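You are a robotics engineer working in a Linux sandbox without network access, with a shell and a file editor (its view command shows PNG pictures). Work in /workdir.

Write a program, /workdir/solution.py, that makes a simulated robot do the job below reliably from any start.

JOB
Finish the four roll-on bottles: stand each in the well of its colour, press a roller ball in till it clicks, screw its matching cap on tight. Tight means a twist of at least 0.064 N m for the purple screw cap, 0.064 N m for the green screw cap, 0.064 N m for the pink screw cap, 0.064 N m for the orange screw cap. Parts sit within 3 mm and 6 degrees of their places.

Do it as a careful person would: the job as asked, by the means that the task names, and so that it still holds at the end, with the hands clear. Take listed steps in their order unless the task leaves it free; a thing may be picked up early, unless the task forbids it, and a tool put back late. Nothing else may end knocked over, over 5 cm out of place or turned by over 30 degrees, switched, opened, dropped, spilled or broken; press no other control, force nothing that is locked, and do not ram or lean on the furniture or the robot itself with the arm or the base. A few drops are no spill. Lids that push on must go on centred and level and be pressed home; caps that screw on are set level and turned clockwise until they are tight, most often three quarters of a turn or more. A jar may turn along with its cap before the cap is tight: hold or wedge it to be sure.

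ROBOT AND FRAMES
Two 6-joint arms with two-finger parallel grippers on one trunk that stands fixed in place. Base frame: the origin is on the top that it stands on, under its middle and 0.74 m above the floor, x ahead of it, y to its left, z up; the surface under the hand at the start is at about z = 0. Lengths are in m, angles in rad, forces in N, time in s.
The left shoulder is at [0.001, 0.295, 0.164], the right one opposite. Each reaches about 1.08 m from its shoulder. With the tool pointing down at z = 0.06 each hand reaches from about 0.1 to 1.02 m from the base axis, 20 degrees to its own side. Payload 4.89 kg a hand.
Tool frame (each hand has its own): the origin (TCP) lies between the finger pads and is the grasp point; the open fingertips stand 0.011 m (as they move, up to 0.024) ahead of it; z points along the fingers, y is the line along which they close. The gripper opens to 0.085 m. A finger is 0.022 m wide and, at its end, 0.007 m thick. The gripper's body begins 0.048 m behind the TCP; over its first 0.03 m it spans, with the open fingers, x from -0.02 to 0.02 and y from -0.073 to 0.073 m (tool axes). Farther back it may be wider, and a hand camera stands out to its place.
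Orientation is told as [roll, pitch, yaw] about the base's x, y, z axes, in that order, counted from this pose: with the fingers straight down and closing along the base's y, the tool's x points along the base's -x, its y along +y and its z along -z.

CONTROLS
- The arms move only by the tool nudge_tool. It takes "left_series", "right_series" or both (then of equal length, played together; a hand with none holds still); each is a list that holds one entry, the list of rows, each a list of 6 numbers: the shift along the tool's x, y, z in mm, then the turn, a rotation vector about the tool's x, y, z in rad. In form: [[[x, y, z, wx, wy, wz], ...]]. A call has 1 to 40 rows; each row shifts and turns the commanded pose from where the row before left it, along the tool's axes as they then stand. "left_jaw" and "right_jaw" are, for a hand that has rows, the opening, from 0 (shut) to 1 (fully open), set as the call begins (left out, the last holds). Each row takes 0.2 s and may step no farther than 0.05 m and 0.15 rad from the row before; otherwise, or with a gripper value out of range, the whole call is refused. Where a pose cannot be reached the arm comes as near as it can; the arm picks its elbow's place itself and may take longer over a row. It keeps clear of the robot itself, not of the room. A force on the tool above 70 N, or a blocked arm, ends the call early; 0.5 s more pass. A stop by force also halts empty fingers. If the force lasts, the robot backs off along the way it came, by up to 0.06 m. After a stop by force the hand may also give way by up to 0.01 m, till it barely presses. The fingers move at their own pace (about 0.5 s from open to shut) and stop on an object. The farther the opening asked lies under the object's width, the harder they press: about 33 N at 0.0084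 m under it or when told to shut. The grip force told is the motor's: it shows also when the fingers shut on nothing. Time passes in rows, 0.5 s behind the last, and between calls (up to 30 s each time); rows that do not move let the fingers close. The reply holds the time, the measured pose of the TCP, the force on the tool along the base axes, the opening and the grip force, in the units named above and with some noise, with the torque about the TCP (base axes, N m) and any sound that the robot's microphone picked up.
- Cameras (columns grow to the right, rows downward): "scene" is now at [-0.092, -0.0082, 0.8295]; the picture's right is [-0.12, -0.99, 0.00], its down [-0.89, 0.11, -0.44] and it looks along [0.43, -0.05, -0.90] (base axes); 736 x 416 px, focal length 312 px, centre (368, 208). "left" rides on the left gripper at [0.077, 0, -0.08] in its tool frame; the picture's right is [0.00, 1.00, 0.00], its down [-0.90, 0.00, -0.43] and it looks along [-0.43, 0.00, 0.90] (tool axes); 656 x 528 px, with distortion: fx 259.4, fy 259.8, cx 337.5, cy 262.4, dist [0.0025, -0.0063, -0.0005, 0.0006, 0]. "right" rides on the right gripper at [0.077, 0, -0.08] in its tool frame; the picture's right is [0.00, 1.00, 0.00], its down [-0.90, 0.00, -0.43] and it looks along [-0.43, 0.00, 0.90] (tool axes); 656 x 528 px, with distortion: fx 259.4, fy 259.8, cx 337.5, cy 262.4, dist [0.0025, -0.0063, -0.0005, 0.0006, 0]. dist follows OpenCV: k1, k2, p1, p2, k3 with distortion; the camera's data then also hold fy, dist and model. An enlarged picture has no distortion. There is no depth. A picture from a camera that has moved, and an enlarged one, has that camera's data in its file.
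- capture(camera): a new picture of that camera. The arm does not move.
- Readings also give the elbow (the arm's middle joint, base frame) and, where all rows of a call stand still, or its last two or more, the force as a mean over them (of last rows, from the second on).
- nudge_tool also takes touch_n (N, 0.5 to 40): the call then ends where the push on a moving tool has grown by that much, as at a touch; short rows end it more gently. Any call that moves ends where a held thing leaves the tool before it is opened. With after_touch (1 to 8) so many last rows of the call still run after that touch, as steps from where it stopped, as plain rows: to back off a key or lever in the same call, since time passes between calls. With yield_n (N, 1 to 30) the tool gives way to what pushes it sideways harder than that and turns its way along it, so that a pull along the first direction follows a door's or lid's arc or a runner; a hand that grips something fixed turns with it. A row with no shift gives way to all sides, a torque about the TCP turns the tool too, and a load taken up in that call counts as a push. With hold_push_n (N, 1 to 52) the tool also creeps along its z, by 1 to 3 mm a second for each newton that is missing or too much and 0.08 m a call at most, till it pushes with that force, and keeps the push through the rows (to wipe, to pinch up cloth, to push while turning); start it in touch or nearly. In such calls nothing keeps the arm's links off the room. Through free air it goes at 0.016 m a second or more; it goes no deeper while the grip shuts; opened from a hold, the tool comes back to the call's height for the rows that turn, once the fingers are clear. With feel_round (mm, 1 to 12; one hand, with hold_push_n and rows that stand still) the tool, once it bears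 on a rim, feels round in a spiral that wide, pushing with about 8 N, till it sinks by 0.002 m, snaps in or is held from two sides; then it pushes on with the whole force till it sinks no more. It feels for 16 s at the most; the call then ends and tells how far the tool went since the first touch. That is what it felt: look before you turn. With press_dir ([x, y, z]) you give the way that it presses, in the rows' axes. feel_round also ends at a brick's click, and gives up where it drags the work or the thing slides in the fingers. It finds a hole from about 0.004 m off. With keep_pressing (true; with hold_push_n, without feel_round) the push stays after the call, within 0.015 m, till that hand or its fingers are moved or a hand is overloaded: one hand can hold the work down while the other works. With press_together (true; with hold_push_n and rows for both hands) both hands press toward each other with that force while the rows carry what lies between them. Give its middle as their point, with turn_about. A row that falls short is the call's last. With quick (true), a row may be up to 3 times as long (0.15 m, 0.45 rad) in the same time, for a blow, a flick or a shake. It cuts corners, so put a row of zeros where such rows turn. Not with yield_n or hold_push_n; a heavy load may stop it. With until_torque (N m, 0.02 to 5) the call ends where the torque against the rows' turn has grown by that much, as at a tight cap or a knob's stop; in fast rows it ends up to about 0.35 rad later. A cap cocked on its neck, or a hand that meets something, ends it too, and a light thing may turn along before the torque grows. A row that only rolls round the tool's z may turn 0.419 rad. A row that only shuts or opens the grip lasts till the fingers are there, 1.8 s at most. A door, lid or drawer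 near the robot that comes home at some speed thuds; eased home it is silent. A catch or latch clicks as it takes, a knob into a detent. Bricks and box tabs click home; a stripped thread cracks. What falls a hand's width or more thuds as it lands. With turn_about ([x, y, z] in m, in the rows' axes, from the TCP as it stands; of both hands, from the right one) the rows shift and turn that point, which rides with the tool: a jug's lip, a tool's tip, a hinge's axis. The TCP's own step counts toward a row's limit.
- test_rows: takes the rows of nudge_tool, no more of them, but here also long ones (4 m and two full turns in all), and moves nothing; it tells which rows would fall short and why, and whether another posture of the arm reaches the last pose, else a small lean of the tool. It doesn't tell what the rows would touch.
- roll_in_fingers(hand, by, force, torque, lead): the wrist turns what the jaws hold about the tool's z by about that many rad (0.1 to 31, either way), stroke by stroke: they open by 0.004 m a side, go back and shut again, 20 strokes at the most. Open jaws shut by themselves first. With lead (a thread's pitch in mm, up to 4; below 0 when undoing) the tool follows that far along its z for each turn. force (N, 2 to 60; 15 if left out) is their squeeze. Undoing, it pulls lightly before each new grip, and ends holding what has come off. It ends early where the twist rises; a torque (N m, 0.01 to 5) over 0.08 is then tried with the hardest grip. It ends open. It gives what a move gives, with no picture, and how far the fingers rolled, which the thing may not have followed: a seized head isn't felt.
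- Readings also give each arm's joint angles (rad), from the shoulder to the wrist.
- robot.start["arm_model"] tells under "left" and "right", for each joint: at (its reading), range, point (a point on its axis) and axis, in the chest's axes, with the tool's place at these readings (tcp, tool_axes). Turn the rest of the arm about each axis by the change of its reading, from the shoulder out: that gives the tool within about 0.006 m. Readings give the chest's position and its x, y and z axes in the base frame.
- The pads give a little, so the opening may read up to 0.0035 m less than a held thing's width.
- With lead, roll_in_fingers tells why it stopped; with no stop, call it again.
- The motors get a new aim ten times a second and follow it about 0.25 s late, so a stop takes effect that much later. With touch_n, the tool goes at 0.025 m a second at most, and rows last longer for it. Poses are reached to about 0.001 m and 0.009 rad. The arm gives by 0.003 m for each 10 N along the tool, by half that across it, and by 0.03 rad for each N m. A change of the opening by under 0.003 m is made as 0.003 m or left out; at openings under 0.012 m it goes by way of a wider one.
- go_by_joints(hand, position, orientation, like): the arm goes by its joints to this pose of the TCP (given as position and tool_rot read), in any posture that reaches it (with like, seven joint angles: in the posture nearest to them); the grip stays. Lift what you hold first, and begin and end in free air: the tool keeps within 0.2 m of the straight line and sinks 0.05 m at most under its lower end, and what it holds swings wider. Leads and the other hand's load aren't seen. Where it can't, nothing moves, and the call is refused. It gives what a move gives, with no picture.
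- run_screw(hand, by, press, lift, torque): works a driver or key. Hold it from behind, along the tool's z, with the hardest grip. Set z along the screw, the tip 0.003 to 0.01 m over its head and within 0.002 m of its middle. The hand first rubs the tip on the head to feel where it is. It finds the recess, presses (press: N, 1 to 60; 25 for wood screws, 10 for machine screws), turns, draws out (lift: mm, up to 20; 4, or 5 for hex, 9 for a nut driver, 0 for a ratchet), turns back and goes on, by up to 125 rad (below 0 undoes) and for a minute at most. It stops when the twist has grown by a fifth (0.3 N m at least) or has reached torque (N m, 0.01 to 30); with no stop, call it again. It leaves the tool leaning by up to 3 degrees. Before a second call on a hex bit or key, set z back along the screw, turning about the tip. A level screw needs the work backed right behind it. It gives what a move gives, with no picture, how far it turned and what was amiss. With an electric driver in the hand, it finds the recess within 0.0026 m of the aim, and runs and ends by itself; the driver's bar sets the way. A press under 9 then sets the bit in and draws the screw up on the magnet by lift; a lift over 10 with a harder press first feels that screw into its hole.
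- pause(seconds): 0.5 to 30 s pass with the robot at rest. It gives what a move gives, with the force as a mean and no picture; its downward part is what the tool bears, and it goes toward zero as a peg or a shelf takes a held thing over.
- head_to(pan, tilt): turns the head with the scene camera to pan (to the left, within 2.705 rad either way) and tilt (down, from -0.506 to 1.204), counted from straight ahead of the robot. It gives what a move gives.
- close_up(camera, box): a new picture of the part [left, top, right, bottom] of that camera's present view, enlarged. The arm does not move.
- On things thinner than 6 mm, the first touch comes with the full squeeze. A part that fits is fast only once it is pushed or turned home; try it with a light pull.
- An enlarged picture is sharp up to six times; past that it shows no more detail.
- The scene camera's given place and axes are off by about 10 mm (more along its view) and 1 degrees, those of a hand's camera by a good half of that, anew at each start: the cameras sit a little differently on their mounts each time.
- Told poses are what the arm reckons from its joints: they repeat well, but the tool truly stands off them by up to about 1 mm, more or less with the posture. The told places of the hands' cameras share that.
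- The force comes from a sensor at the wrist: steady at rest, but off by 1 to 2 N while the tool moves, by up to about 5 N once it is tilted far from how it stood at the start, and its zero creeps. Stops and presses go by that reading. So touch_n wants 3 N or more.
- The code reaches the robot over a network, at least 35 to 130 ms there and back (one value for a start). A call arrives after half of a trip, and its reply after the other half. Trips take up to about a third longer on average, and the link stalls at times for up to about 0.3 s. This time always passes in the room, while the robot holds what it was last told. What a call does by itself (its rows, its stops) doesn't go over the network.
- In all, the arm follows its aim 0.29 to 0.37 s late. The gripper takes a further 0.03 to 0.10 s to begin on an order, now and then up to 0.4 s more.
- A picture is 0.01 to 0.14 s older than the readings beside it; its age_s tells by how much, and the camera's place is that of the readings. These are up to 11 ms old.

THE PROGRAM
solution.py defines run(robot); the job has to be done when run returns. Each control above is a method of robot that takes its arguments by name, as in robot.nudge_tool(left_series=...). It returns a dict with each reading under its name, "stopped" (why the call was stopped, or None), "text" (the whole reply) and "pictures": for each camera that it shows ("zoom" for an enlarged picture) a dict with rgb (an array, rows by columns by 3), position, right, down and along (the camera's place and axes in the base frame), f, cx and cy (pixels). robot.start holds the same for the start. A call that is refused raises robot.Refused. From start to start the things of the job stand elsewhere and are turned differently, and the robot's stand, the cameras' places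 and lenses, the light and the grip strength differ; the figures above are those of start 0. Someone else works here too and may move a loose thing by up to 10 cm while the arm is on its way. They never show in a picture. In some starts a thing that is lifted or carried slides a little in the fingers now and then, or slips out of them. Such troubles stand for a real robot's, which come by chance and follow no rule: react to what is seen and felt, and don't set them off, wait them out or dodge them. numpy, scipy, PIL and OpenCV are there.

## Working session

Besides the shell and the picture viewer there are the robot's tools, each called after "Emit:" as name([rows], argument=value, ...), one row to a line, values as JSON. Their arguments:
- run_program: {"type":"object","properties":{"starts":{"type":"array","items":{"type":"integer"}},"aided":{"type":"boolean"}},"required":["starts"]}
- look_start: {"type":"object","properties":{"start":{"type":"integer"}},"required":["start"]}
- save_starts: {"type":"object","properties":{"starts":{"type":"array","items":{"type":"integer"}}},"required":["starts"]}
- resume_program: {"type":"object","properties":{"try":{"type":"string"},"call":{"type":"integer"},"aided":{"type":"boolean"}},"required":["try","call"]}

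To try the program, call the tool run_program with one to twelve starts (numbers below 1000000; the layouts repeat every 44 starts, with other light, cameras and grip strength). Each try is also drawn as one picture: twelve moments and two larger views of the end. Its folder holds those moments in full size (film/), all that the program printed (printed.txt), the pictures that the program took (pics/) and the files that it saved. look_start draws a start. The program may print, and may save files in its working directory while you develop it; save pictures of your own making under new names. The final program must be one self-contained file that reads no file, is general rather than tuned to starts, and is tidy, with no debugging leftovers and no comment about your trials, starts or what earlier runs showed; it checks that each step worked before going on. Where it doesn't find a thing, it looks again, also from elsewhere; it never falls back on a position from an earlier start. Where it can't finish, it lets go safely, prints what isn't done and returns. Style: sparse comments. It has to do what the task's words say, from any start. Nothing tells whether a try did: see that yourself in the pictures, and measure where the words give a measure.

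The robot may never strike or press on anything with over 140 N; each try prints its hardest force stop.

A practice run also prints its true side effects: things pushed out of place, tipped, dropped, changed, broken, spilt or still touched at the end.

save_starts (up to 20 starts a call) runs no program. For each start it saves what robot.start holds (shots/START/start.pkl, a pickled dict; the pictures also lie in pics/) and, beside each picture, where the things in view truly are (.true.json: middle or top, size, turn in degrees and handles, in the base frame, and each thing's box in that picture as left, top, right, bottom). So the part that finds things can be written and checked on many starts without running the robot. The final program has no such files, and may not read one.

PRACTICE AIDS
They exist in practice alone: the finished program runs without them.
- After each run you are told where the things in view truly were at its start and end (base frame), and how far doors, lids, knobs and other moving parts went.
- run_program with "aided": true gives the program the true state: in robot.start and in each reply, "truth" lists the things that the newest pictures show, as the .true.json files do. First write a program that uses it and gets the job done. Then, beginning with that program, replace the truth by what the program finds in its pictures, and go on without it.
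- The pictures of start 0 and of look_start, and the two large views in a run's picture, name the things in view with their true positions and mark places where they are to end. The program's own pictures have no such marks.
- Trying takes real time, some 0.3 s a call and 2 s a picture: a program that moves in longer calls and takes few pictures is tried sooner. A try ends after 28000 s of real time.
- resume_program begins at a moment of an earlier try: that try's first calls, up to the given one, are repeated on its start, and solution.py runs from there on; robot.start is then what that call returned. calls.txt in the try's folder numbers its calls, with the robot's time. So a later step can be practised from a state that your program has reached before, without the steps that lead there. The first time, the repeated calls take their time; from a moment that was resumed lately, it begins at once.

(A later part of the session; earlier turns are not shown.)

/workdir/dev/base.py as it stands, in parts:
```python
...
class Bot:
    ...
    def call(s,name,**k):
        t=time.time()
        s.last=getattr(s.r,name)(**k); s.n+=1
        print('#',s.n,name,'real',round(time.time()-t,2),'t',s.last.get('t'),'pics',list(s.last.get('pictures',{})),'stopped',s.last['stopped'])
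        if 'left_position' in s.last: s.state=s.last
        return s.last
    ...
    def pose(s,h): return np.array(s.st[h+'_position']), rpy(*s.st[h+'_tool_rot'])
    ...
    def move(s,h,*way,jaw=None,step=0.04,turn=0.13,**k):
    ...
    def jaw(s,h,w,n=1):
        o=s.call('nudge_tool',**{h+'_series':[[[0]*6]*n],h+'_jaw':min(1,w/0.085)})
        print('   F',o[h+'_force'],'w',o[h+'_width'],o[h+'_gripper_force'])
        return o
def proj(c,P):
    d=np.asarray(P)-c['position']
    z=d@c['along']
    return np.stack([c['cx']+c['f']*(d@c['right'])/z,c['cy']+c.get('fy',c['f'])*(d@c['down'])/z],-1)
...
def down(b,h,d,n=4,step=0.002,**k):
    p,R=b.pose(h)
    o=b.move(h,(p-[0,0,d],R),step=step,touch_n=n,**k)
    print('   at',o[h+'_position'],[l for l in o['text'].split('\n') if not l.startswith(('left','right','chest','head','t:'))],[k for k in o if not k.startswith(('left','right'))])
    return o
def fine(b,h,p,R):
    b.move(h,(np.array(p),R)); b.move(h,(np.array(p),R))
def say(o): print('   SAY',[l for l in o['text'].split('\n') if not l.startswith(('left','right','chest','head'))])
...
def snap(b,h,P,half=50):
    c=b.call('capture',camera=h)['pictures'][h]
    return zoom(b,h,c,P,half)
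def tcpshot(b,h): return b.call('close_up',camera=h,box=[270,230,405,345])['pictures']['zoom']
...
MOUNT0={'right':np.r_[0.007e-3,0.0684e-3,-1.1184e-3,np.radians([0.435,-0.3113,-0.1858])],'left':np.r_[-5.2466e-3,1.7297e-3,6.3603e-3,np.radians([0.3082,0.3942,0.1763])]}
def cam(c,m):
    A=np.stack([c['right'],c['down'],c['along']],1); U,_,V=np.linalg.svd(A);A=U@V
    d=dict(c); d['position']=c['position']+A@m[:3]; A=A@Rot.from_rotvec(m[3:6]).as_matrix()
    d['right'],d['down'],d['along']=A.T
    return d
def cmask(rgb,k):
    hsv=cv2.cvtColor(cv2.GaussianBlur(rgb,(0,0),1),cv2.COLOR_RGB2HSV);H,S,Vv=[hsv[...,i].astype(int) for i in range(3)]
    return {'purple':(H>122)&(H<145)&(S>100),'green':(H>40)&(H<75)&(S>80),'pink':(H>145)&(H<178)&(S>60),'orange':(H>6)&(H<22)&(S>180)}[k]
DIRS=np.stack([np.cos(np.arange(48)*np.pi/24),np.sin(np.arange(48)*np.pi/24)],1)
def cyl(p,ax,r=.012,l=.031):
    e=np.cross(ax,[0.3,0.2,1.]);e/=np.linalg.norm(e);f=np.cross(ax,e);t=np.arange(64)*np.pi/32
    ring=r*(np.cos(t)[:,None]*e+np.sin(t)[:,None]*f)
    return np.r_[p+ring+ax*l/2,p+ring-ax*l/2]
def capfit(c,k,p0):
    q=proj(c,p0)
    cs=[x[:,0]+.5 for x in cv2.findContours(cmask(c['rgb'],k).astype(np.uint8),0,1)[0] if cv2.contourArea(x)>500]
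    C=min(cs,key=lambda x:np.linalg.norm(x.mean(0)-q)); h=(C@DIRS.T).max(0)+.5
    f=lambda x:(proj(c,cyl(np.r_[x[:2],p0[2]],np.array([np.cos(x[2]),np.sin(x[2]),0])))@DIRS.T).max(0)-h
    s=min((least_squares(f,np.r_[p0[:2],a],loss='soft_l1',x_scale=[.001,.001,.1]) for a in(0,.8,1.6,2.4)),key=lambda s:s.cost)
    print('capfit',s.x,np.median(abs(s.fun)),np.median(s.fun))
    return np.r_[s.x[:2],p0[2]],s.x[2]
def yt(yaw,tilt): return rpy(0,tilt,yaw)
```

```bash
cd /workdir; cat dev/c2.py; cat dev/layouts.py dev/room.py dev/mont.py; cat dev/e6.py
```

```text
import sys; sys.path.insert(0,'dev')
from base import *
from scipy.optimize import least_squares
from scipy.ndimage import map_coordinates, gaussian_filter
np.set_printoptions(suppress=True,precision=4,linewidth=200)
L=pickle.load(open(sys.argv[1] if len(sys.argv)>1 else 'runs/007_start0/cal0.pkl','rb'))
G0=np.array([56,46,16,-28,29,0.0,0.0])
def model(G,n=9):
    pitch,lw,lh,ly,ww,lz,wy=G
    P=[];T=[];K=[]
    t=np.linspace(-.38,.38,n)
    for i in range(4):
        x=(i-1.5)*pitch
        for k,(cx,cy,w,h,z) in enumerate([(x,ly,lw,lh,lz),(x,wy,ww,ww,0)]):
            for s in(-1,1):
                P+=[[cx+a*w,cy+s*h/2,z] for a in t];T+=[[1,0,0]]*n;K+=[k]*n
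                P+=[[cx+s*w/2,cy+a*h,z] for a in t];T+=[[0,1,0]]*n;K+=[k]*n
    for s in(-1,1):
        P+=[[s*120,a*80,0] for a in t];T+=[[0,1,0]]*n;K+=[2]*n
    return np.array(P)/1000,np.array(T,float),np.array(K)
def cam(c,m):
    A=np.stack([c['right'],c['down'],c['along']],1); U,_,V=np.linalg.svd(A);A=U@V
    d=dict(c); d['position']=c['position']+A@m[:3]; A=A@Rot.from_rotvec(m[3:6]).as_matrix()
    d['right'],d['down'],d['along']=A.T
    if len(m)>6: d['f']=c['f']*(1+m[6])
    return d
def world(b,P): return P@Rot.from_rotvec([0,0,b[3]]).as_matrix().T+b[:3]
def measure(c,b,G,r):
    P,T,K=model(G); uv=proj(c,world(b,P)); t=proj(c,world(b,P+T*1e-4))-uv; t/=np.linalg.norm(t,axis=1)[:,None]; n=t[:,::-1]*[1,-1]
    s=np.arange(-r,r+.01,.25); im=(c['rgb']/255.)
    S=uv[:,None,None]+s[None,:,None,None]*n[:,None,None]+np.array([-1,0,1])[None,None,:,None]*t[:,None,None]-.5
    pr=np.stack([map_coordinates(im[...,k],[S[...,1],S[...,0]],order=1).mean(2) for k in range(3)],-1)
    g=np.linalg.norm(gaussian_filter(pr,(0,3,0),order=(0,1,0)),axis=2)
    j=g[:,1:-1].argmax(1)+1; i=np.arange(len(j)); a,m,e=g[i,j-1],g[i,j],g[i,j+1]
    off=s[j]+.25*np.clip((a-e)/(2*(a-2*m+e)-1e-12),-1,1)
    ok=(uv[:,0]>r+2)&(uv[:,0]<654-r)&(uv[:,1]>r+2)&(uv[:,1]<525-r)&(m>.004)&(abs(off)<r-.6)
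    return uv+off[:,None]*n,n,ok,K
for h in('right','left'):
    V=[l['zoom'] for l in L if l['h']==h]
    b=np.array([.294,-.034,.048,np.radians(-75)]);m=np.zeros(7);G=G0.copy()
    def cents(c):
        hsv=cv2.cvtColor(c['rgb'],cv2.COLOR_RGB2HSV);H,S,Vv=[hsv[...,i].astype(int) for i in range(3)];out=[]
        for i,mk in enumerate([(H>120)&(H<140)&(S>100),(H>45)&(H<75)&(S>80),(H>145)&(H<170)&(S>60),(H>8)&(H<22)&(S>190)]):
            p=proj(c,world(b,np.array([(i-1.5)*.056,-.028,0])))
            cs=[cv2.moments(cv2.convexHull(k)) for k in cv2.findContours(mk.astype(np.uint8),cv2.RETR_EXTERNAL,cv2.CHAIN_APPROX_SIMPLE)[0] if cv2.contourArea(k)>800]
            cs=[np.array([k['m10'],k['m01']])/k['m00'] for k in cs]
            out.append(min(cs,key=lambda q:np.linalg.norm(q-p)))
        return np.array(out)
    C=[cents(c) for c in V]; LP=np.array([[(i-1.5)*.056,-.028,0] for i in range(4)])
    s=least_squares(lambda x:np.concatenate([(proj(cam(c,x[4:]),world(x[:4],LP))-k).ravel() for c,k in zip(V,C)]),np.r_[b,m[:6]],loss='cauchy',x_scale='jac');b=s.x[:4];m[:6]=s.x[4:]
    for it,r in enumerate((6,5,4,3,3)):
        M=[measure(cam(c,m),b,G,r) for c in V]
        def unpack(x): return x[:4],np.r_[x[4:10],0],(np.r_[56,x[11:15],0,0] if it>2 else G0)
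        def res(x,sep=False):
            b,m,G=unpack(x);P=world(b,model(G)[0])
            R=[((proj(cam(c,m),P)-q)*n).sum(1)[ok&((K==0)|(it>2))] for c,(q,n,ok,K) in zip(V,M)]
            return R if sep else np.concatenate(R)
        s=least_squares(res,np.r_[b,m,G[1:5]],loss='soft_l1',f_scale=.3,x_scale='jac'); b,m,G=unpack(s.x)
    print(h,'block',b[:3]*1000,np.degrees(b[3]),'mount mm',m[:3]*1000,'deg',np.degrees(m[3:6]),'f',m[6],'G',G)
    print('  rms',[round(float(np.median(abs(r))),2) for r in res(s.x,True)])
    for c,(q,n,ok,K) in zip(V,M):
        def r2(x):
            return ((proj(cam(c,m),world(b+x,model(G)[0]))-q)*n).sum(1)[ok&(K<2)]
        s2=least_squares(r2,np.zeros(4),loss='soft_l1',f_scale=.3,x_scale='jac'); print('   ',(s2.x*1000).round(2),np.median(abs(s2.fun)).round(2))
import json,glob,sys,pickle
import numpy as np, cv2
def things(s):
    out=[]
    for c in ('scene','left','right'):
        for t in json.load(open(f'/workdir/shots/{s}/pics/000_{c}.true.json'))['things']:
            if not any(o['name']==t['name'] and o['centre']==t['centre'] for o in out): out.append(t)
    return out
if __name__=='__main__':
    tiles=[]
    for s in range(44):
        T=things(s)
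        d=pickle.load(open(f'/workdir/shots/{s}/start.pkl','rb'))
        im=np.full((300,480,3),255,np.uint8)
        def px(x,y): return (int(240-y*400),int(290-x*400))
        col={'lav':(200,50,130),'pur':(200,50,130),'min':(50,160,50),'gre':(50,160,50),'ros':(200,120,255),'pin':(200,120,255),'ora':(0,130,255)}
        def rect(t,c,sz=None,fill=False):
            a=np.radians(t['yaw']);u=np.array([np.cos(a),np.sin(a)]);v=np.array([-u[1],u[0]]);sx,sy=(sz or t['size'][:2])
            P=[px(*(np.array(t['centre'][:2])+u*i*sx/2+v*j*sy/2)) for i,j in((1,1),(1,-1),(-1,-1),(-1,1))]
            if fill: cv2.fillPoly(im,[np.array(P)],c)
            else: cv2.polylines(im,[np.array(P)],True,c,1)
        line=f'{s:2d} '
        for t in T:
            n=t['name']
            if 'board' in n or 'block' in n or 'leaflet' in n: rect(t,(90,90,90))
            elif 'ball' in n: cv2.circle(im,px(*t['centre'][:2]),3,(0,0,0),-1)
            elif 'bottle' in n:
                rect(t,col[n[:3]],fill=True) if t['tilt']<10 else cv2.circle(im,px(*t['centre'][:2]),14,col[n[:3]],2)
                line+=f" B{t['tilt']:<3d}{'T' if t['foot_top_z'][0]<0.005 else ' '}"
            elif 'cap' in n:
                cv2.circle(im,px(*t['centre'][:2]),5,col[n[:3]],-1 if 80<t['tilt']<100 else 1)
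                line+=f" C{t['tilt']:<3d}{'T' if t['centre'][2]<0.02 else ' '}"
        for h in('left','right'): cv2.drawMarker(im,px(*d[h+'_position'][:2]),(255,0,0),cv2.MARKER_CROSS,10)
        cv2.drawMarker(im,px(0,0),(0,0,0),cv2.MARKER_CROSS,10)
        cv2.putText(im,str(s),(5,20),0,0.7,(0,0,0),2)
        tiles.append(im); print(line, len(T), d['left_position'], d['right_position'], d['chest position'], d['head pan, tilt'])
    for k in range(3):
        t=tiles[k*16:k*16+16]
        while len(t)<16:t.append(np.zeros_like(tiles[0]))
        cv2.imwrite(f'/workdir/dev/lay{k}.png',np.vstack([np.hstack(t[i*4:i*4+4]) for i in range(4)]))
import sys; sys.path.insert(0,'dev')
from base import *
from layouts import things
def frame(s):
    T=things(s)
    balls=sorted([t for t in T if 'ball' in t['name']],key=lambda t:-t['centre'][1])
    a=np.radians(balls[0]['yaw']); u=np.array([np.cos(a),np.sin(a),0]); v=np.array([-u[1],u[0],0])
    o=np.array(balls[0]['centre'])-u*.1675-v*.09; o[2]=0
    return o,u,v,T
if __name__=='__main__':
    tiles=[]
    for s in map(int,sys.argv[1:]):
        o,u,v,T=frame(s); c=pickle.load(open(f'shots/{s}/start.pkl','rb'))['pictures']['scene']
        X,Y=np.meshgrid(np.arange(-900,900,3.),np.arange(600,-600,-3.))
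        uv=proj(c,o+X[...,None]*u/1000+Y[...,None]*v/1000).astype(np.float32)
        im=cv2.remap(c['rgb'],uv[...,0]-.5,uv[...,1]-.5,cv2.INTER_CUBIC)[...,::-1].copy()
        for x in range(0,600,100): cv2.line(im,(x,0),(x,400),(0,255,255))
        for x in range(0,400,100): cv2.line(im,(0,x),(600,x),(0,255,255))
        for b in ([.06,.42,0],[.06,-.42,0],[0,0,0]):
            d=np.array(b)-o; cv2.circle(im,(int(300+d@u*1000/3),int(200-d@v*1000/3)),25,(0,0,255))
        cv2.putText(im,str(s),(5,20),0,.7,(255,255,255),2); tiles.append(im)
    cv2.imwrite('dev/m.png',np.vstack([np.hstack(tiles[i:i+3]) for i in range(0,len(tiles),3)]))
import sys,cv2,numpy as np
out=sys.argv[1]; cols=int(sys.argv[2]); sc=float(sys.argv[3]); fs=sys.argv[4:]
ims=[cv2.imread(f) for f in fs]
ims=[cv2.resize(i,None,fx=sc,fy=sc,interpolation=cv2.INTER_AREA) for i in ims]
H=max(i.shape[0] for i in ims);W=max(i.shape[1] for i in ims)
rows=(len(ims)+cols-1)//cols
M=np.zeros((rows*H,cols*W,3),np.uint8)
for k,(i,f) in enumerate(zip(ims,fs)):
    y,x=k//cols*H,k%cols*W
    M[y:y+i.shape[0],x:x+i.shape[1]]=i
    cv2.putText(M,f.split('/')[-1][:-4],(x+3,y+14),0,0.5,(0,255,255),1)
cv2.imwrite(out,M)
def run(robot):
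    b=Bot(robot); log=[]
    def rec(h):
        c=b.call('capture',camera=h)['pictures'][h]; log.append((h,c)); return c
    b.move('right',([0.45,-0.30,0.33],yt(0,0)),([0.4,-0.3,0.2],yt(0,0)))
    b.move('left',([0.45,0.1,0.34],yt(0,0)),([0.33,0.1,0.3],yt(-1.3,-1.2)));rec('left')
    b.move('left',([0.25,-0.05,0.33],yt(-1.7,-1.3)));rec('left')
    b.move('left',([0.42,-0.05,0.4],yt(-1.7,-1.3)));rec('left')
    b.move('left',([0.3,0.1,0.3],yt(-2.6,-1.1)));rec('left')
    b.move('left',([0.15,0.17,0.3],yt(-1.9,-1.1)));rec('left')
    b.move('left',([0.4,0.2,0.3],yt(-1.3,-0.7)),([0.45,0.3,0.3],yt(0,0)),([0.5,0.35,0.3],yt(-0.9,-1.0)));rec('left')
    for pan,tilt in((-1.4,0.6),(-0.7,0.5),(0.3,0.5),(1.3,0.6),(2.5,0.6),(-2.4,0.6)):
        b.call('head_to',pan=pan,tilt=tilt); rec('scene')
    pickle.dump(log,open('geo.pkl','wb'))
```

View /workdir/start0/pics/000_scene.png

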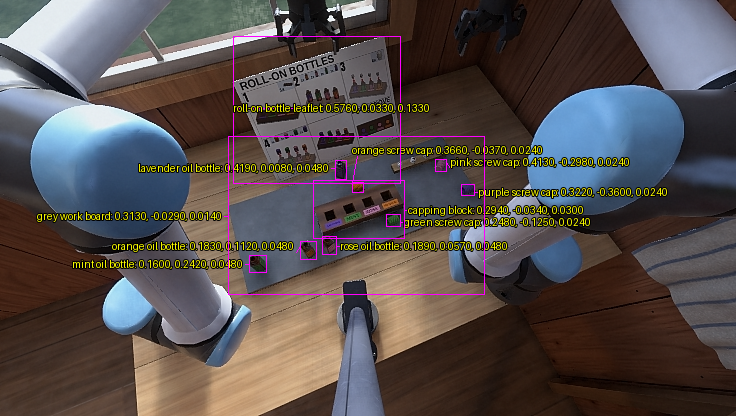

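```bash
cd /workdir; cat dev/e3.py dev/e4.py dev/e5.py; cat runs/008_start0/calls.txt | tail -30; cat runs/009_start0/calls.txt | tail -20; cat runs/010_start0/calls.txt | tail -30
```

```text
def run(robot):
    b=Bot(robot)
    def frame(o,a):
        a=np.radians(a);u=np.array([np.cos(a),np.sin(a),0]);v=np.array([-u[1],u[0],0])
        return lambda x,y,z: np.array([o[0],o[1],0])+u*x+v*y+[0,0,z], a+np.pi/2
    FL,aL=frame((.29399,-.03485),-75.25); FR,aR=frame((.29401,-.03378),-75.39)
    b.move('left',([0.45,0.2,0.34],rpy(0,0,0)),([0.3,0.22,0.15],rpy(0,0,0)))
    b.move('right',([0.45,-0.30,0.33],rpy(0,0,0)),([0.35,-0.3,0.25],rpy(0,0,0)))
    for w in(0.085,0.05,0.035,0.02,0):
        b.move('left',([0.3,0.22,0.043],rpy(0,0,0)),jaw=w); down(b,'left',0.03,3,0.001); 
        b.call('pause',seconds=0.5);print(b.st['left_position'],b.st['left_force'],b.st['left_width'])
    R=rpy(0,0,np.radians(-25))
    b.move('left',([0.3,0.2,0.15],R),([0.419,0.008,0.15],R),jaw=0.05)
    fine(b,'left',[0.419,0.008,0.075],R); tcpshot(b,'left')
    b.jaw('left',0.0,3); tcpshot(b,'left')
    R=rpy(0,0,aL)
    b.move('left',([0.419,0.008,0.13],b.pose('left')[1]),(FL(-0.084,0,0.125),R))
    fine(b,'left',FL(-0.084,0,0.116),R); snap(b,'left',FL(-0.084,0,0.06),70)
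    down(b,'left',0.05,5)
    b.jaw('left',0.05,2)
    b.move('left',(FL(-0.084,0,0.15),R))
    p,R=lookat(FL(-0.084,0,0.085),0.17,np.radians(105),0.35); print(p)
    b.move('left',(p+[0,0,0.05],R),(p,R),jaw=0.085)
    snap(b,'left',FL(-0.084,0,0.075),55)
    R=rpy(0,0,aR)
    b.move('right',(FR(0.1675,0.09,0.1),R),jaw=0.03)
    fine(b,'right',FR(0.1675,0.09,0.055),R); tcpshot(b,'right')
    b.jaw('right',0.0,3); tcpshot(b,'right')
    b.move('right',(FR(0.1675,0.09,0.15),R),(FR(-0.084,0,0.15),R))
    fine(b,'right',FR(-0.084,0,0.138),R); tcpshot(b,'right'); snap(b,'left',FL(-0.084,0,0.1),55)
    down(b,'right',0.04,4,0.001); snap(b,'left',FL(-0.084,0,0.095),55)
    for i in range(12):
        p,_=b.pose('right')
        o=b.call('nudge_tool',right_series=[[[0,0,1.0,0,0,0],[0]*6,[0]*6]]); say(o); print(o['right_position'],o['right_force'],o['right_width'])
        if abs(o['right_force'][2])>50: break
    snap(b,'left',FL(-0.084,0,0.095),55)
    b.move('right',(b.pose('right')[0]+[0,0,0.002],R))
    b.jaw('right',0.03,2)
    b.move('right',(FR(-0.084,0,0.15),R)); snap(b,'left',FL(-0.084,0,0.095),55);tcpshot(b,'right')
def run(robot):
    b=Bot(robot); b.state=b.call('pause',seconds=0.5)
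    def frame(o,a):
        a=np.radians(a);u=np.array([np.cos(a),np.sin(a),0]);v=np.array([-u[1],u[0],0])
        return lambda x,y,z: np.array([o[0],o[1],0])+u*x+v*y+[0,0,z], a+np.pi/2
    FL,aL=frame((.29399,-.03485),-75.25); FR,aR=frame((.29401,-.03378),-75.39)
    o=b.call('test_rows',right_series=[[[0,0,-50,0,0,0],[0,300,0,0,0,0],[300,0,0,0,0,0]]]); print(o)
    b.move('left',([0.3,0.3,0.3],yt(0,0)))
    b.move('right',([0.33,-0.05,0.2],yt(0,0)),([0.33,-0.03,0.2],rpy(1.0,0,0)),jaw=0.035)
    b.move('right',([0.33,0.0,0.2],rpy(1.45,0,0)))
    log=[]
    def rec(h):
        c=b.call('capture',camera=h)['pictures'][h]
        log.append((h,c,{k:v for k,v in b.st.items() if k!='pictures'})); return c
    def recz(h,P,half):
        c=rec(h); z=zoom(b,h,c,P,half); log.append((h,z,log[-1][2]))
    b.move('left',([0.37,0.05,0.4],yt(0,0.3)))
    recz('left',[0.31,-0.08,0.2],130)
    b.move('right',([0.33,0.0,0.2],rpy(1.45,0,0)@Rot.from_rotvec([0,0,-1.5]).as_matrix()))
    recz('left',[0.31,-0.08,0.2],130)
    b.move('right',([0.33,-0.03,0.2],rpy(1.0,0,0)),([0.35,-0.25,0.2],yt(0,0)))
    b.move('left',([0.2,0.2,0.25],yt(-2.0,-0.6)));rec('left')
    b.move('left',([0.3,0.1,0.25],yt(-2.6,-0.9)));rec('left')
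    b.move('left',([0.35,0.25,0.3],yt(-1.2,-0.9)));rec('left')
    b.move('left',([0.45,0.35,0.3],yt(-0.2,-0.9)));rec('left')
    b.move('left',([0.35,0.3,0.3],yt(0,0)))
    b.move('right',([0.35,-0.33,0.1],yt(0,0)))
    P=np.array([0.319,-0.361,0.024])
    z=cam(snap(b,'right',P,55),MOUNT0['right']); p,a=capfit(z,'purple',P)
    pickle.dump(log,open('geo.pkl','wb'))
def run(robot):
    b=Bot(robot); b.state=b.call('pause',seconds=0.5)
    def frame(o,a):
        a=np.radians(a);u=np.array([np.cos(a),np.sin(a),0]);v=np.array([-u[1],u[0],0])
        return lambda x,y,z: np.array([o[0],o[1],0])+u*x+v*y+[0,0,z], a+np.pi/2
    FL,aL=frame((.29399,-.03485),-75.25); FR,aR=frame((.29401,-.03378),-75.39)
    b.move('left',([0.3,0.3,0.3],yt(0,0)))
    o=b.call('test_rows',left_series=[b.rows(*b.pose('left'),[([0.35,0.25,0.3],yt(-1.2,-0.9)),([0.45,0.35,0.3],yt(-0.2,-0.9))])]); print(o['text'])
    up=np.array([0,0,1.]); a=-np.array([np.cos(1.8296),np.sin(1.8296),0]); c=np.array([0.31906,-0.36057,0.024])
    R=yt(1.8296-np.pi,np.pi/4); p=c-0.0022*up-0.004*a-0.024*R[:,2]
    b.move('right',([0.3,-0.1,0.18],yt(0,0)),(p+[0,0,0.1],R),(p-0.04*R[:,2],R),jaw=0.04); say(b.last)
    b.move('right',(p,R),step=0.01); tcpshot(b,'right')
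    b.jaw('right',0,3); tcpshot(b,'right')
    R2=yt(0,-np.pi/4); c2=np.array([0.33,-0.22,0.012+0.0155]); 
    G=R.T@(c-p); p2=c2-R2@G; print(R2@R.T@a)
    b.move('right',(p+[0,0,0.08],R),(p2+[0,0,0.08],R2),(p2+[0,0,0.006],R2)); tcpshot(b,'right')
    down(b,'right',0.012,4,0.001)
    b.jaw('right',0.04,2); tcpshot(b,'right')
    b.move('right',(p2-0.04*R2[:,2],R2),(c2+[0,0,0.07],yt(aR,0)))
    z=cam(snap(b,'right',c2,55),MOUNT0['right'])
    R=yt(aR,0)
    b.move('right',(c2+[0,0,0.024-0.003],R)); b.jaw('right',0,3); tcpshot(b,'right')
    b.move('right',(c2+[0,0,0.13],R),(FR(-0.084,0,0.155),R)); fine(b,'right',FR(-0.084,0,0.149),R); tcpshot(b,'right')
    down(b,'right',0.04,4,0.001);tcpshot(b,'right')
    for i in range(24):
        o=b.call('nudge_tool',right_series=[[[0,0,0.12,0,0,0.15 if i>5 else 0.3]]+[[0]*6]*2]); say(o); print(o['right_position'],o['right_tool_rot'],o['right_force'],o['right_ft_torque'],o['right_width'])
40 58.1 s close_up
41 60.9 s nudge_tool
42 61.8 s nudge_tool
43 62.8 s nudge_tool
44 62.8 s close_up
45 62.9 s capture
46 63.0 s close_up
47 67.2 s nudge_tool
48 67.3 s capture
49 67.4 s close_up
50 68.7 s nudge_tool
51 70.0 s nudge_tool
52 71.4 s nudge_tool
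53 72.7 s nudge_tool
54 74.0 s nudge_tool
55 75.4 s nudge_tool
56 76.7 s nudge_tool
57 78.0 s nudge_tool
58 79.4 s nudge_tool
59 80.7 s nudge_tool
60 82.1 s nudge_tool
61 83.4 s nudge_tool
62 83.5 s capture
63 83.5 s close_up
64 84.5 s nudge_tool
65 86.2 s nudge_tool
66 87.2 s nudge_tool
67 87.2 s capture
68 87.3 s close_up
69 87.4 s close_up
74 96.2 s nudge_tool
75 98.4 s nudge_tool
76 98.5 s capture
77 98.6 s close_up
78 101.7 s nudge_tool
79 101.8 s capture
80 101.9 s close_up
81 106.7 s nudge_tool
82 110.8 s nudge_tool
83 110.9 s capture
84 112.9 s nudge_tool
85 113.0 s capture
86 115.9 s nudge_tool
87 116.0 s capture
88 117.3 s nudge_tool
89 117.4 s capture
90 120.1 s nudge_tool
91 121.7 s nudge_tool
92 121.8 s capture
93 121.8 s close_up
89 116.4 s nudge_tool
90 117.3 s nudge_tool
91 118.3 s nudge_tool
92 118.3 s close_up
93 122.7 s nudge_tool
94 122.8 s close_up
95 124.1 s nudge_tool
96 125.5 s nudge_tool
97 126.8 s nudge_tool
98 128.2 s nudge_tool
99 129.5 s nudge_tool
100 130.8 s nudge_tool
101 132.2 s nudge_tool
102 133.5 s nudge_tool
103 134.8 s nudge_tool
104 136.2 s nudge_tool
105 137.1 s nudge_tool
106 138.1 s nudge_tool
107 139.0 s nudge_tool
108 139.9 s nudge_tool
109 140.9 s nudge_tool
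110 141.8 s nudge_tool
111 142.7 s nudge_tool
112 143.7 s nudge_tool
113 144.6 s nudge_tool
114 145.6 s nudge_tool
115 146.5 s nudge_tool
116 147.4 s nudge_tool
117 148.4 s nudge_tool
118 149.3 s nudge_tool
```

```bash
cd /workdir; cat > dev/e7.py <<'EOF'
def run(robot):
    b=Bot(robot); b.state=b.call('pause',seconds=0.5)
    def frame(o,a):
        a=np.radians(a);u=np.array([np.cos(a),np.sin(a),0]);v=np.array([-u[1],u[0],0])
        return lambda x,y,z: np.array([o[0],o[1],0])+u*x+v*y+[0,0,z], a+np.pi/2
    FL,aL=frame((.29399,-.03485),-75.25); FR,aR=frame((.29401,-.03378),-75.39)
    up=np.array([0,0,1.]); c=np.array([0.31906,-0.36057,0.024])
    b.move('right',([0.3,-0.1,0.18],yt(0,0)),([0.35,-0.33,0.1],yt(0,0)),jaw=0.04)
    z=cam(snap(b,'right',c,55),MOUNT0['right']); c,a=capfit(z,'purple',c)
    a=(a%np.pi)-np.pi
    R=yt(a,0); b.move('right',(c+[0,0,0.07],R)); fine(b,'right',c+up*(0.024-0.006),R); b.jaw('right',0,3); tcpshot(b,'right')
    c2=np.array([0.33,-0.22,0.024]); R=yt(0,0)
    b.move('right',(c+up*0.08,yt(a,0)),(c2+up*0.08,R),(c2+up*0.023,R)); down(b,'right',0.012,4,0.001)
    b.jaw('right',0.04,2); b.move('right',(c2+[0.02,0,0.08],R))
    z=cam(snap(b,'right',c2,55),MOUNT0['right']); c,a=capfit(z,'purple',c2)
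    a=(a+np.pi/2)%np.pi-np.pi/2; ax=np.array([np.cos(a),np.sin(a),0])
    R=yt(a,np.pi/4); p=c-0.0022*up-0.004*ax-0.024*R[:,2]
    b.move('right',(p-0.04*R[:,2]+up*0.03,R),(p-0.04*R[:,2],R),jaw=0.04)
    b.move('right',(p,R),step=0.01); tcpshot(b,'right')
    b.jaw('right',0,3); tcpshot(b,'right')
    R2=yt(0,-np.pi/4); c2=np.array([0.33,-0.22,0.012+0.0155]); 
    G=R.T@(c-p); p2=c2-R2@G; print(R2@R.T@ax)
    b.move('right',(p+[0,0,0.05],R),(p2+[0,0,0.05],R2),(p2+[0,0,0.006],R2)); tcpshot(b,'right')
    down(b,'right',0.012,4,0.001)
    b.jaw('right',0.04,2); tcpshot(b,'right')
    b.move('right',(p2-0.04*R2[:,2],R2),(c2+[0.02,0,0.07],yt(aR,0)))
    z=cam(snap(b,'right',c2,55),MOUNT0['right'])
    q=proj(z,c2); cs=[x[:,0]+.5 for x in cv2.findContours(cmask(z['rgb'],'purple').astype(np.uint8),0,1)[0] if cv2.contourArea(x)>500]
    C=min(cs,key=lambda x:np.linalg.norm(x.mean(0)-q)); h=(C@DIRS.T).max(0)+.5
    s=least_squares(lambda x:(proj(z,cyl(np.r_[x[:2],c2[2]],up))@DIRS.T).max(0)-h+x[2],np.r_[c2[:2],0],loss='soft_l1',x_scale=[.001,.001,1]); print('upright fit',s.x,np.median(abs(s.fun)))
    c2[:2]=s.x[:2]
    R=yt(aR,0)
    b.move('right',(c2+[0,0,0.06],R)); fine(b,'right',c2+[0,0,0.024-0.003],R); b.jaw('right',0,3); tcpshot(b,'right')
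    b.move('right',(c2+[0,0,0.13],R),(FR(-0.084,0,0.155),R)); fine(b,'right',FR(-0.084,0,0.149),R); tcpshot(b,'right'); snap(b,'left',FL(-0.084,0,0.1),55)
    down(b,'right',0.04,4,0.001);tcpshot(b,'right'); snap(b,'left',FL(-0.084,0,0.1),55)
    for i in range(14):
        o=b.call('nudge_tool',right_series=[[[0,0,0.1,0,0,0.2]]+[[0]*6]*2]); say(o); print(o['right_position'],o['right_tool_rot'],o['right_force'],o['right_ft_torque'],o['right_width'])
    snap(b,'left',FL(-0.084,0,0.1),55)
EOF
cat dev/base.py dev/e7.py > solution.py
```

```text
(no output)
```

Emit:
resume_program(try="runs/008_start0", call=69, aided=true)

```text
start 0: the program ran to its end; ended at 157 s after 59 calls; force stops 2, the hardest at 78 N; side effects: ro lavender cap is still touched; picture: runs/012_start0/film.png
truly, at the start (base frame, m): lavender oil bottle middle [0.419, 0.008, 0.048], turned 155.0 degrees; mint oil bottle middle [0.16, 0.242, 0.048], turned -170.0 degrees; rose oil bottle middle [0.189, 0.057, 0.048], turned -145.0 degrees; orange oil bottle middle [0.183, 0.112, 0.048], turned 33.0 degrees; roller ball middle [0.424, -0.173, 0.031], turned -75.0 degrees; purple screw cap middle [0.322, -0.36, 0.024], turned -87.0 degrees; roller ball middle [0.436, -0.216, 0.031], turned -75.0 degrees; green screw cap middle [0.248, -0.125, 0.024], turned 116.0 degrees; roller ball middle [0.447, -0.26, 0.031], turned -75.0 degrees; pink screw cap middle [0.413, -0.298, 0.024], turned -82.0 degrees; roller ball middle [0.459, -0.303, 0.031], turned -75.0 degrees; orange screw cap middle [0.366, -0.037, 0.024], turned 137.0 degrees; roll-on bottle leaflet middle [0.576, 0.033, 0.133], turned -72.0 degrees; capping block middle [0.294, -0.034, 0.03], turned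 -75.0 degrees; grey work board middle [0.313, -0.029, 0.014], turned -75.0 degrees
truly, at the end (base frame, m): lavender oil bottle middle [0.24, 0.031, 0.067], turned -159.0 degrees; mint oil bottle middle [0.16, 0.242, 0.048], turned -170.0 degrees; rose oil bottle middle [0.115, 0.073, 0.017], turned -91.0 degrees; orange oil bottle middle [0.182, 0.112, 0.048], turned 33.0 degrees; purple screw cap middle [0.228, 0.027, 0.108], turned 54.0 degrees; roller ball middle [0.436, -0.216, 0.031], turned -75.0 degrees; green screw cap middle [0.245, -0.126, 0.024], turned -161.0 degrees; roller ball middle [0.447, -0.26, 0.031], turned -75.0 degrees; pink screw cap middle [0.412, -0.301, 0.024], turned -127.0 degrees; roller ball middle [0.459, -0.303, 0.031], turned -75.0 degrees; orange screw cap middle [0.363, -0.037, 0.024], turned -176.0 degrees; capping block middle [0.278, -0.046, 0.037], turned -69.0 degrees; grey work board middle [0.313, -0.029, 0.014], turned -75.0 degrees; roll-on bottle leaflet middle [0.576, 0.033, 0.133], turned -72.0 degrees
ool real 4.79 t 148.0 pics [] stopped stopped in row 3 (left hand): the force on the tool passed its limit at 72 N (the readings are from after the stop) (hand on the other arm); the commanded pose is now the measured one
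   SAY ['t: 148.0', 'stops so far: 1, the hardest at 72 N', 'stopped in row 3 (left hand): the force on the tool passed its limit at 72 N (the readings are from after the stop) (hand on the other arm); the commanded pose is now the measured one']
[0.2511, 0.0255, 0.1251] [0.092, 0.07, -0.964] [-1.7, -0.9, -5.0] [0.55, -0.65, 0.37] 0.024
# 51 nudge_tool real 5.92 t 149.3 pics [] stopped None
   SAY ['t: 149.3', 'stops so far: 1, the hardest at 72 N']
[0.2479, 0.0234, 0.125] [0.116, 0.087, -1.119] [-7.8, -3.3, -7.0] [0.56, -1.47, 1.14] 0.024
# 52 nudge_tool real 5.38 t 150.7 pics [] stopped None
   SAY ['t: 150.7', 'stops so far: 1, the hardest at 72 N']
[0.2462, 0.0236, 0.1249] [0.114, 0.096, -1.306] [-16.4, -7.4, -5.8] [0.87, -2.58, 1.77] 0.0236
# 53 nudge_tool real 5.7 t 152.1 pics [] stopped None
   SAY ['t: 152.1', 'stops so far: 1, the hardest at 72 N']
[0.2423, 0.0229, 0.1255] [0.136, 0.108, -1.463] [-31.2, -9.8, -6.6] [0.8, -4.11, 3.03] 0.0236
# 54 nudge_tool real 6.3 t 153.5 pics [] stopped None
   SAY ['t: 153.5', 'stops so far: 1, the hardest at 72 N']
[0.2382, 0.0229, 0.1257] [0.159, 0.12, -1.628] [-45.9, -10.3, -6.1] [0.23, -5.67, 4.0] 0.024
# 55 nudge_tool real 5.2 t 154.8 pics [] stopped None
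   SAY ['t: 154.8', 'stops so far: 1, the hardest at 72 N']
[0.2295, 0.0236, 0.1263] [0.155, 0.143, -1.81] [-45.8, -10.2, -2.9] [-0.58, -7.56, 4.37] 0.0244
# 56 nudge_tool real 4.77 t 155.8 pics [] stopped stopped in row 3 (left hand): the force on the tool passed its limit at 78 N (the readings are from after the stop) (hand on the other arm); the commanded pose is now the measured one
   SAY ['t: 155.8', 'stops so far: 2, the hardest at 78 N', 'stopped in row 3 (left hand): the force on the tool passed its limit at 78 N (the readings are from after the stop) (hand on the other arm); the commanded pose is now the measured one']
[0.2284, 0.0237, 0.1265] [0.178, 0.169, -1.86] [9.0, -6.0, 0.5] [-0.06, -0.48, -0.08] 0.0236
# 57 nudge_tool real 5.73 t 157.1 pics [] stopped None
   SAY ['t: 157.1', 'stops so far: 2, the hardest at 78 N']
[0.2236, 0.025, 0.1265] [0.185, 0.178, -2.023] [-9.1, 1.1, -0.6] [-0.82, -2.08, 1.26] 0.0236
# 58 capture real 1.14 t None pics ['left'] stopped None
# 59 close_up real 0.96 t None pics ['zoom'] stopped None
```

```bash
cd /workdir; grep -v '^#' runs/012_start0/printed.txt | cut -c1-260 | head -90; ls runs/012_start0/pics; cat runs/012_start0/calls.txt | sed -n 68,135p | tr '\n' ';'
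```

```text
   err mm [ 1.  -0.1  1.9] rot [-0.003  0.003  0.003] F [-1.1, -0.5, -0.3] T [0.05, -0.16, -0.01] w 0.0404 0.0
capfit [ 0.3191149  -0.36063907  1.83755756] 1.845548497316912 1.8123419373412908
   err mm [ 0.3 -0.2  0.8] rot [-0.0008  0.0029  0.002 ] F [-1.1, -0.1, -1.1] T [0.01, -0.15, -0.01] w 0.0404 0.1
   err mm [-0.2 -0.3  0.2] rot [ 0.0005 -0.0019  0.002 ] F [-0.7, 0.3, 0.3] T [-0.05, -0.1, -0.01] w 0.0404 0.0
   err mm [ 0.6  0.2 -0.8] rot [-0.0014 -0.0025  0.002 ] F [-1.4, -0.2, -0.9] T [0.01, -0.19, -0.01] w 0.0404 0.1
   F [-1.2, -0.6, -0.8] w 0.0232 32.7
   err mm [-0.8  0.4  0.3] rot [-0.001 -0.002  0.005] F [-0.3, -0.2, -0.7] T [0.01, -0.05, -0.01] w 0.0232 33.0
   err mm [ 0.  -0.2  5.8] rot [0. 0. 0.] F [-0.6, -0.1, 0.3] T [-0.02, -0.1, 0.0] w 0.0232 32.9
   at [0.3292, -0.2198, 0.0411] ["stopped in row 10 (right hand): the force on the tool changed by as much as was asked; the commanded pose now lies on the row's line, as far along as the tool got"] ['stopped', 'text', 't', 'chest position', 'chest axes', 'hea
   F [-0.6, -0.1, -0.1] w 0.04 0.0
   err mm [-0.1 -0.3  0.1] rot [ 0.     0.005 -0.003] F [-1.5, 0.2, -0.4] T [-0.05, -0.22, 0.0] w 0.04 0.0
capfit [ 0.329611   -0.21901353  3.1398749 ] 2.74708139980703 2.74708139980703
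   err mm [ 0.4  0.6 -0.3] rot [ 0.005  -0.0014 -0.0002] F [-4.6, -0.4, -1.4] T [-0.01, -0.36, -0.04] w 0.04 0.1
   err mm [-0.1  0.1  0.5] rot [-0.0035 -0.0014 -0.0017] F [-4.9, -0.9, -1.2] T [0.05, -0.37, -0.09] w 0.04 0.1
   F [-4.6, -1.1, -0.9] w 0.0236 32.8
[-7.92823238e-17 -3.05332338e-20  1.00000000e+00]
   err mm [ 4.7  0.  43.5] rot [-0.002   0.2904  0.0018] F [0.4, 0.3, 0.8] T [-0.04, 0.11, -0.01] w 0.0236 33.2
   err mm [ 0.1  0.1 12. ] rot [0. 0. 0.] F [0.4, 0.4, 0.9] T [-0.05, 0.12, -0.03] w 0.0236 33.2
   at [0.32, -0.2199, 0.09] [] ['stopped', 'text', 't', 'chest position', 'chest axes', 'head pan, tilt', 'truth', 'pictures']
   F [0.7, 0.9, 0.8] w 0.0404 0.1
   err mm [-30.2  -0.1  -8.6] rot [ 0.0619 -0.4924 -0.2473] F [0.8, 0.7, 1.0] T [-0.08, 0.15, -0.05] w 0.0404 0.1
upright fit [ 0.32229875 -0.22004838 -2.96709098] 0.34333027060541266
   err mm [ 0.1 -0.1  0.9] rot [ 0.0005 -0.0019  0.    ] F [-0.3, -0.6, -0.9] T [0.07, -0.05, 0.02] w 0.0404 0.1
   err mm [ 0.3 -0.2 -0.4] rot [ 0.0005 -0.0019  0.    ] F [-1.2, 0.2, -0.9] T [-0.04, -0.17, 0.01] w 0.0404 0.2
   err mm [0.3 0.1 0.8] rot [ 0.0016  0.0056 -0.    ] F [-0.7, -0.5, -1.1] T [0.04, -0.1, -0.01] w 0.0404 0.2
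   F [-0.7, 0.1, -1.1] w 0.024 32.6
   err mm [-0.8 -0.1 -1. ] rot [ 0.001  -0.0039  0.    ] F [-0.5, -1.0, -1.3] T [0.14, -0.08, -0.01] w 0.024 32.5
   err mm [ 0.1 -0.4 -0.2] rot [ 0.001  -0.0039  0.    ] F [-0.4, -0.7, -0.8] T [0.1, -0.05, 0.0] w 0.024 32.7
   err mm [0.6 0.7 0.1] rot [ 0.0016  0.0056 -0.    ] F [-0.7, -0.6, -0.9] T [0.06, -0.1, 0.0] w 0.024 33.0
   err mm [-0.9 -0.2 16. ] rot [0. 0. 0.] F [-0.5, -1.0, 0.1] T [0.06, -0.07, 0.01] w 0.024 32.9
   at [0.2725, 0.048, 0.1251] ["stopped in row 27 (right hand): the force on the tool changed by as much as was asked; the commanded pose now lies on the row's line, as far along as the tool got"] ['stopped', 'text', 't', 'chest position', 'chest axes', 'head 
   SAY ['t: 140.2']
[0.2725, 0.0479, 0.125] [0.002, 0.005, 0.054] [-1.3, -0.7, -0.8] [-0.03, -0.16, 0.01] 0.024
   SAY ['t: 141.6']
[0.2725, 0.0478, 0.1249] [0.002, 0.005, -0.145] [-0.5, -0.1, -1.7] [-0.12, -0.06, 0.01] 0.024
   SAY ['t: 142.9']
[0.271, 0.0456, 0.1251] [0.028, -0.002, -0.319] [-5.2, -10.8, 0.0] [0.99, -0.6, 0.77] 0.024
   SAY ['t: 144.2']
[0.2696, 0.0427, 0.1255] [0.067, 0.002, -0.478] [-13.1, -25.7, 3.6] [2.35, -1.34, 2.07] 0.024
   SAY ['t: 145.6']
[0.2639, 0.0374, 0.1263] [0.106, 0.016, -0.641] [-7.6, -18.8, 9.0] [4.33, -2.51, 3.33] 0.0244
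   SAY ['t: 146.9']
[0.2554, 0.029, 0.1256] [0.098, 0.049, -0.806] [-13.1, -23.4, 20.8] [5.79, -3.18, 4.16] 0.0248
   SAY ['t: 148.0', 'stops so far: 1, the hardest at 72 N', 'stopped in row 3 (left hand): the force on the tool passed its limit at 72 N (the readings are from after the stop) (hand on the other arm); the commanded pose is now the measured one']
[0.2511, 0.0255, 0.1251] [0.092, 0.07, -0.964] [-1.7, -0.9, -5.0] [0.55, -0.65, 0.37] 0.024
   SAY ['t: 149.3', 'stops so far: 1, the hardest at 72 N']
[0.2479, 0.0234, 0.125] [0.116, 0.087, -1.119] [-7.8, -3.3, -7.0] [0.56, -1.47, 1.14] 0.024
   SAY ['t: 150.7', 'stops so far: 1, the hardest at 72 N']
[0.2462, 0.0236, 0.1249] [0.114, 0.096, -1.306] [-16.4, -7.4, -5.8] [0.87, -2.58, 1.77] 0.0236
   SAY ['t: 152.1', 'stops so far: 1, the hardest at 72 N']
[0.2423, 0.0229, 0.1255] [0.136, 0.108, -1.463] [-31.2, -9.8, -6.6] [0.8, -4.11, 3.03] 0.0236
   SAY ['t: 153.5', 'stops so far: 1, the hardest at 72 N']
[0.2382, 0.0229, 0.1257] [0.159, 0.12, -1.628] [-45.9, -10.3, -6.1] [0.23, -5.67, 4.0] 0.024
   SAY ['t: 154.8', 'stops so far: 1, the hardest at 72 N']
[0.2295, 0.0236, 0.1263] [0.155, 0.143, -1.81] [-45.8, -10.2, -2.9] [-0.58, -7.56, 4.37] 0.0244
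   SAY ['t: 155.8', 'stops so far: 2, the hardest at 78 N', 'stopped in row 3 (left hand): the force on the tool passed its limit at 78 N (the readings are from after the stop) (hand on the other arm); the commanded pose is now the measured one']
[0.2284, 0.0237, 0.1265] [0.178, 0.169, -1.86] [9.0, -6.0, 0.5] [-0.06, -0.48, -0.08] 0.0236
   SAY ['t: 157.1', 'stops so far: 2, the hardest at 78 N']
[0.2236, 0.025, 0.1265] [0.185, 0.178, -2.023] [-9.1, 1.1, -0.6] [-0.82, -2.08, 1.26] 0.0236
085_zoom.json
085_zoom.png
088_right.json
088_right.png
089_zoom.json
089_zoom.png
095_zoom.json
095_zoom.png
101_right.json
101_right.png
102_zoom.json
102_zoom.png
106_zoom.json
106_zoom.png
108_zoom.json
108_zoom.png
111_zoom.json
111_zoom.png
114_zoom.json
114_zoom.png
116_right.json
116_right.png
117_zoom.json
117_zoom.png
123_zoom.json
123_zoom.png
128_zoom.json
128_zoom.png
129_left.json
129_left.png
130_zoom.json
130_zoom.png
133_zoom.json
133_zoom.png
134_left.json
134_left.png
135_zoom.json
135_zoom.png
152_left.json
152_left.png
153_zoom.json
153_zoom.png
68 87.3 s close_up;69 87.4 s close_up;70 88.5 s pause;71 91.4 s nudge_tool;72 91.5 s capture;73 91.6 s close_up;74 94.6 s nudge_tool;75 95.7 s nudge_tool;76 96.6 s nudge_tool;77 98.4 s nudge_tool;78 98.5 s close_up;79 102.2 s nudge_tool;80 104.8 s nudge_tool;81 106.1 s nudge_tool;82 107.3 s nudge_tool;83 107.3 s capture;84 107.4 s close_up;85 109.8 s nudge_tool;86 111.5 s nudge_tool;87 111.6 s close_up;88 113.2 s nudge_tool;89 113.2 s close_up;90 116.8 s nudge_tool;91 116.9 s close_up;92 120.0 s nudge_tool;93 121.4 s nudge_tool;94 121.4 s close_up;95 122.4 s nudge_tool;96 122.4 s capture;97 122.5 s close_up;98 124.3 s nudge_tool;99 125.2 s nudge_tool;100 126.2 s nudge_tool;101 127.7 s nudge_tool;102 127.8 s close_up;103 130.5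 s nudge_tool;104 131.5 s nudge_tool;105 132.4 s nudge_tool;106 132.5 s close_up;107 132.6 s capture;108 132.6 s close_up;109 138.7 s nudge_tool;110 138.7 s close_up;111 138.8 s capture;112 138.9 s close_up;113 140.2 s nudge_tool;114 141.6 s nudge_tool;115 142.9 s nudge_tool;116 144.2 s nudge_tool;117 145.6 s nudge_tool;118 146.9 s nudge_tool;119 148.0 s nudge_tool;120 149.3 s nudge_tool;121 150.7 s nudge_tool;122 152.1 s nudge_tool;123 153.5 s nudge_tool;124 154.8 s nudge_tool;125 155.8 s nudge_tool;126 157.1 s nudge_tool;127 157.2 s capture;128 157.3 s close_up;
```

View /workdir/runs/012_start0/film.png

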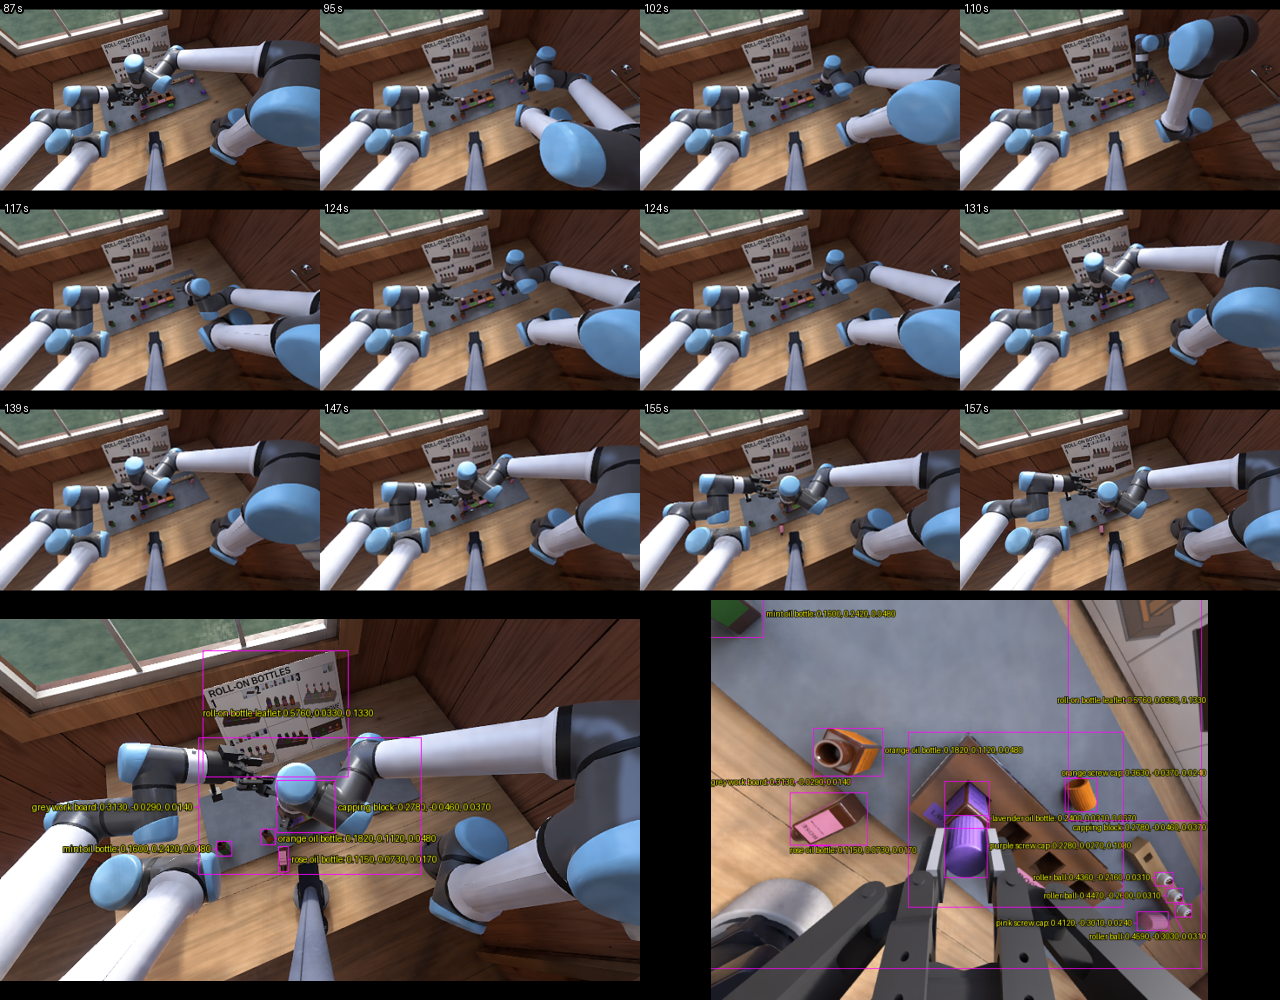

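```bash
cd /workdir; cat > dev/e8.py <<'EOF'
def run(robot):
    b=Bot(robot); b.state=b.call('pause',seconds=0.5)
    def frame(o,a):
        a=np.radians(a);u=np.array([np.cos(a),np.sin(a),0]);v=np.array([-u[1],u[0],0])
        return lambda x,y,z: np.array([o[0],o[1],0])+u*x+v*y+[0,0,z], a+np.pi/2
    FL,aL=frame((.29399,-.03485),-75.25); FR,aR=frame((.29401,-.03378),-75.39)
    p,R=b.pose('left'); b.move('left',(p+[-0.0,0.10,0.0],R))
    snap(b,'left',FL(-0.084,0,0.1),44)
    for i in range(10):
        o=b.call('nudge_tool',right_series=[[[0,0,0.05,0,0,0.2]]+[[0]*6]*2]); say(o); print(o['right_position'],o['right_tool_rot'],o['right_force'],o['right_ft_torque'],o['right_width'])
    snap(b,'left',FL(-0.084,0,0.1),44)
    for i in range(3):
        o=b.call('roll_in_fingers',hand='right',by=1.0,force=15,torque=0.075,lead=2.0); print(o['text'])
        snap(b,'left',FL(-0.084,0,0.1),44)
    o=b.call('roll_in_fingers',hand='right',by=10.0,force=15,torque=0.1,lead=2.0); print(o['text'])
    snap(b,'left',FL(-0.084,0,0.1),44)
EOF
cat dev/base.py dev/e8.py > solution.py; python3 dev/mont.py dev/m.png 4 0.6 runs/012_start0/pics/{095,106,108,111,114,117,123,128,130,133,135,153}_zoom.png
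```

```text
(no output)
```

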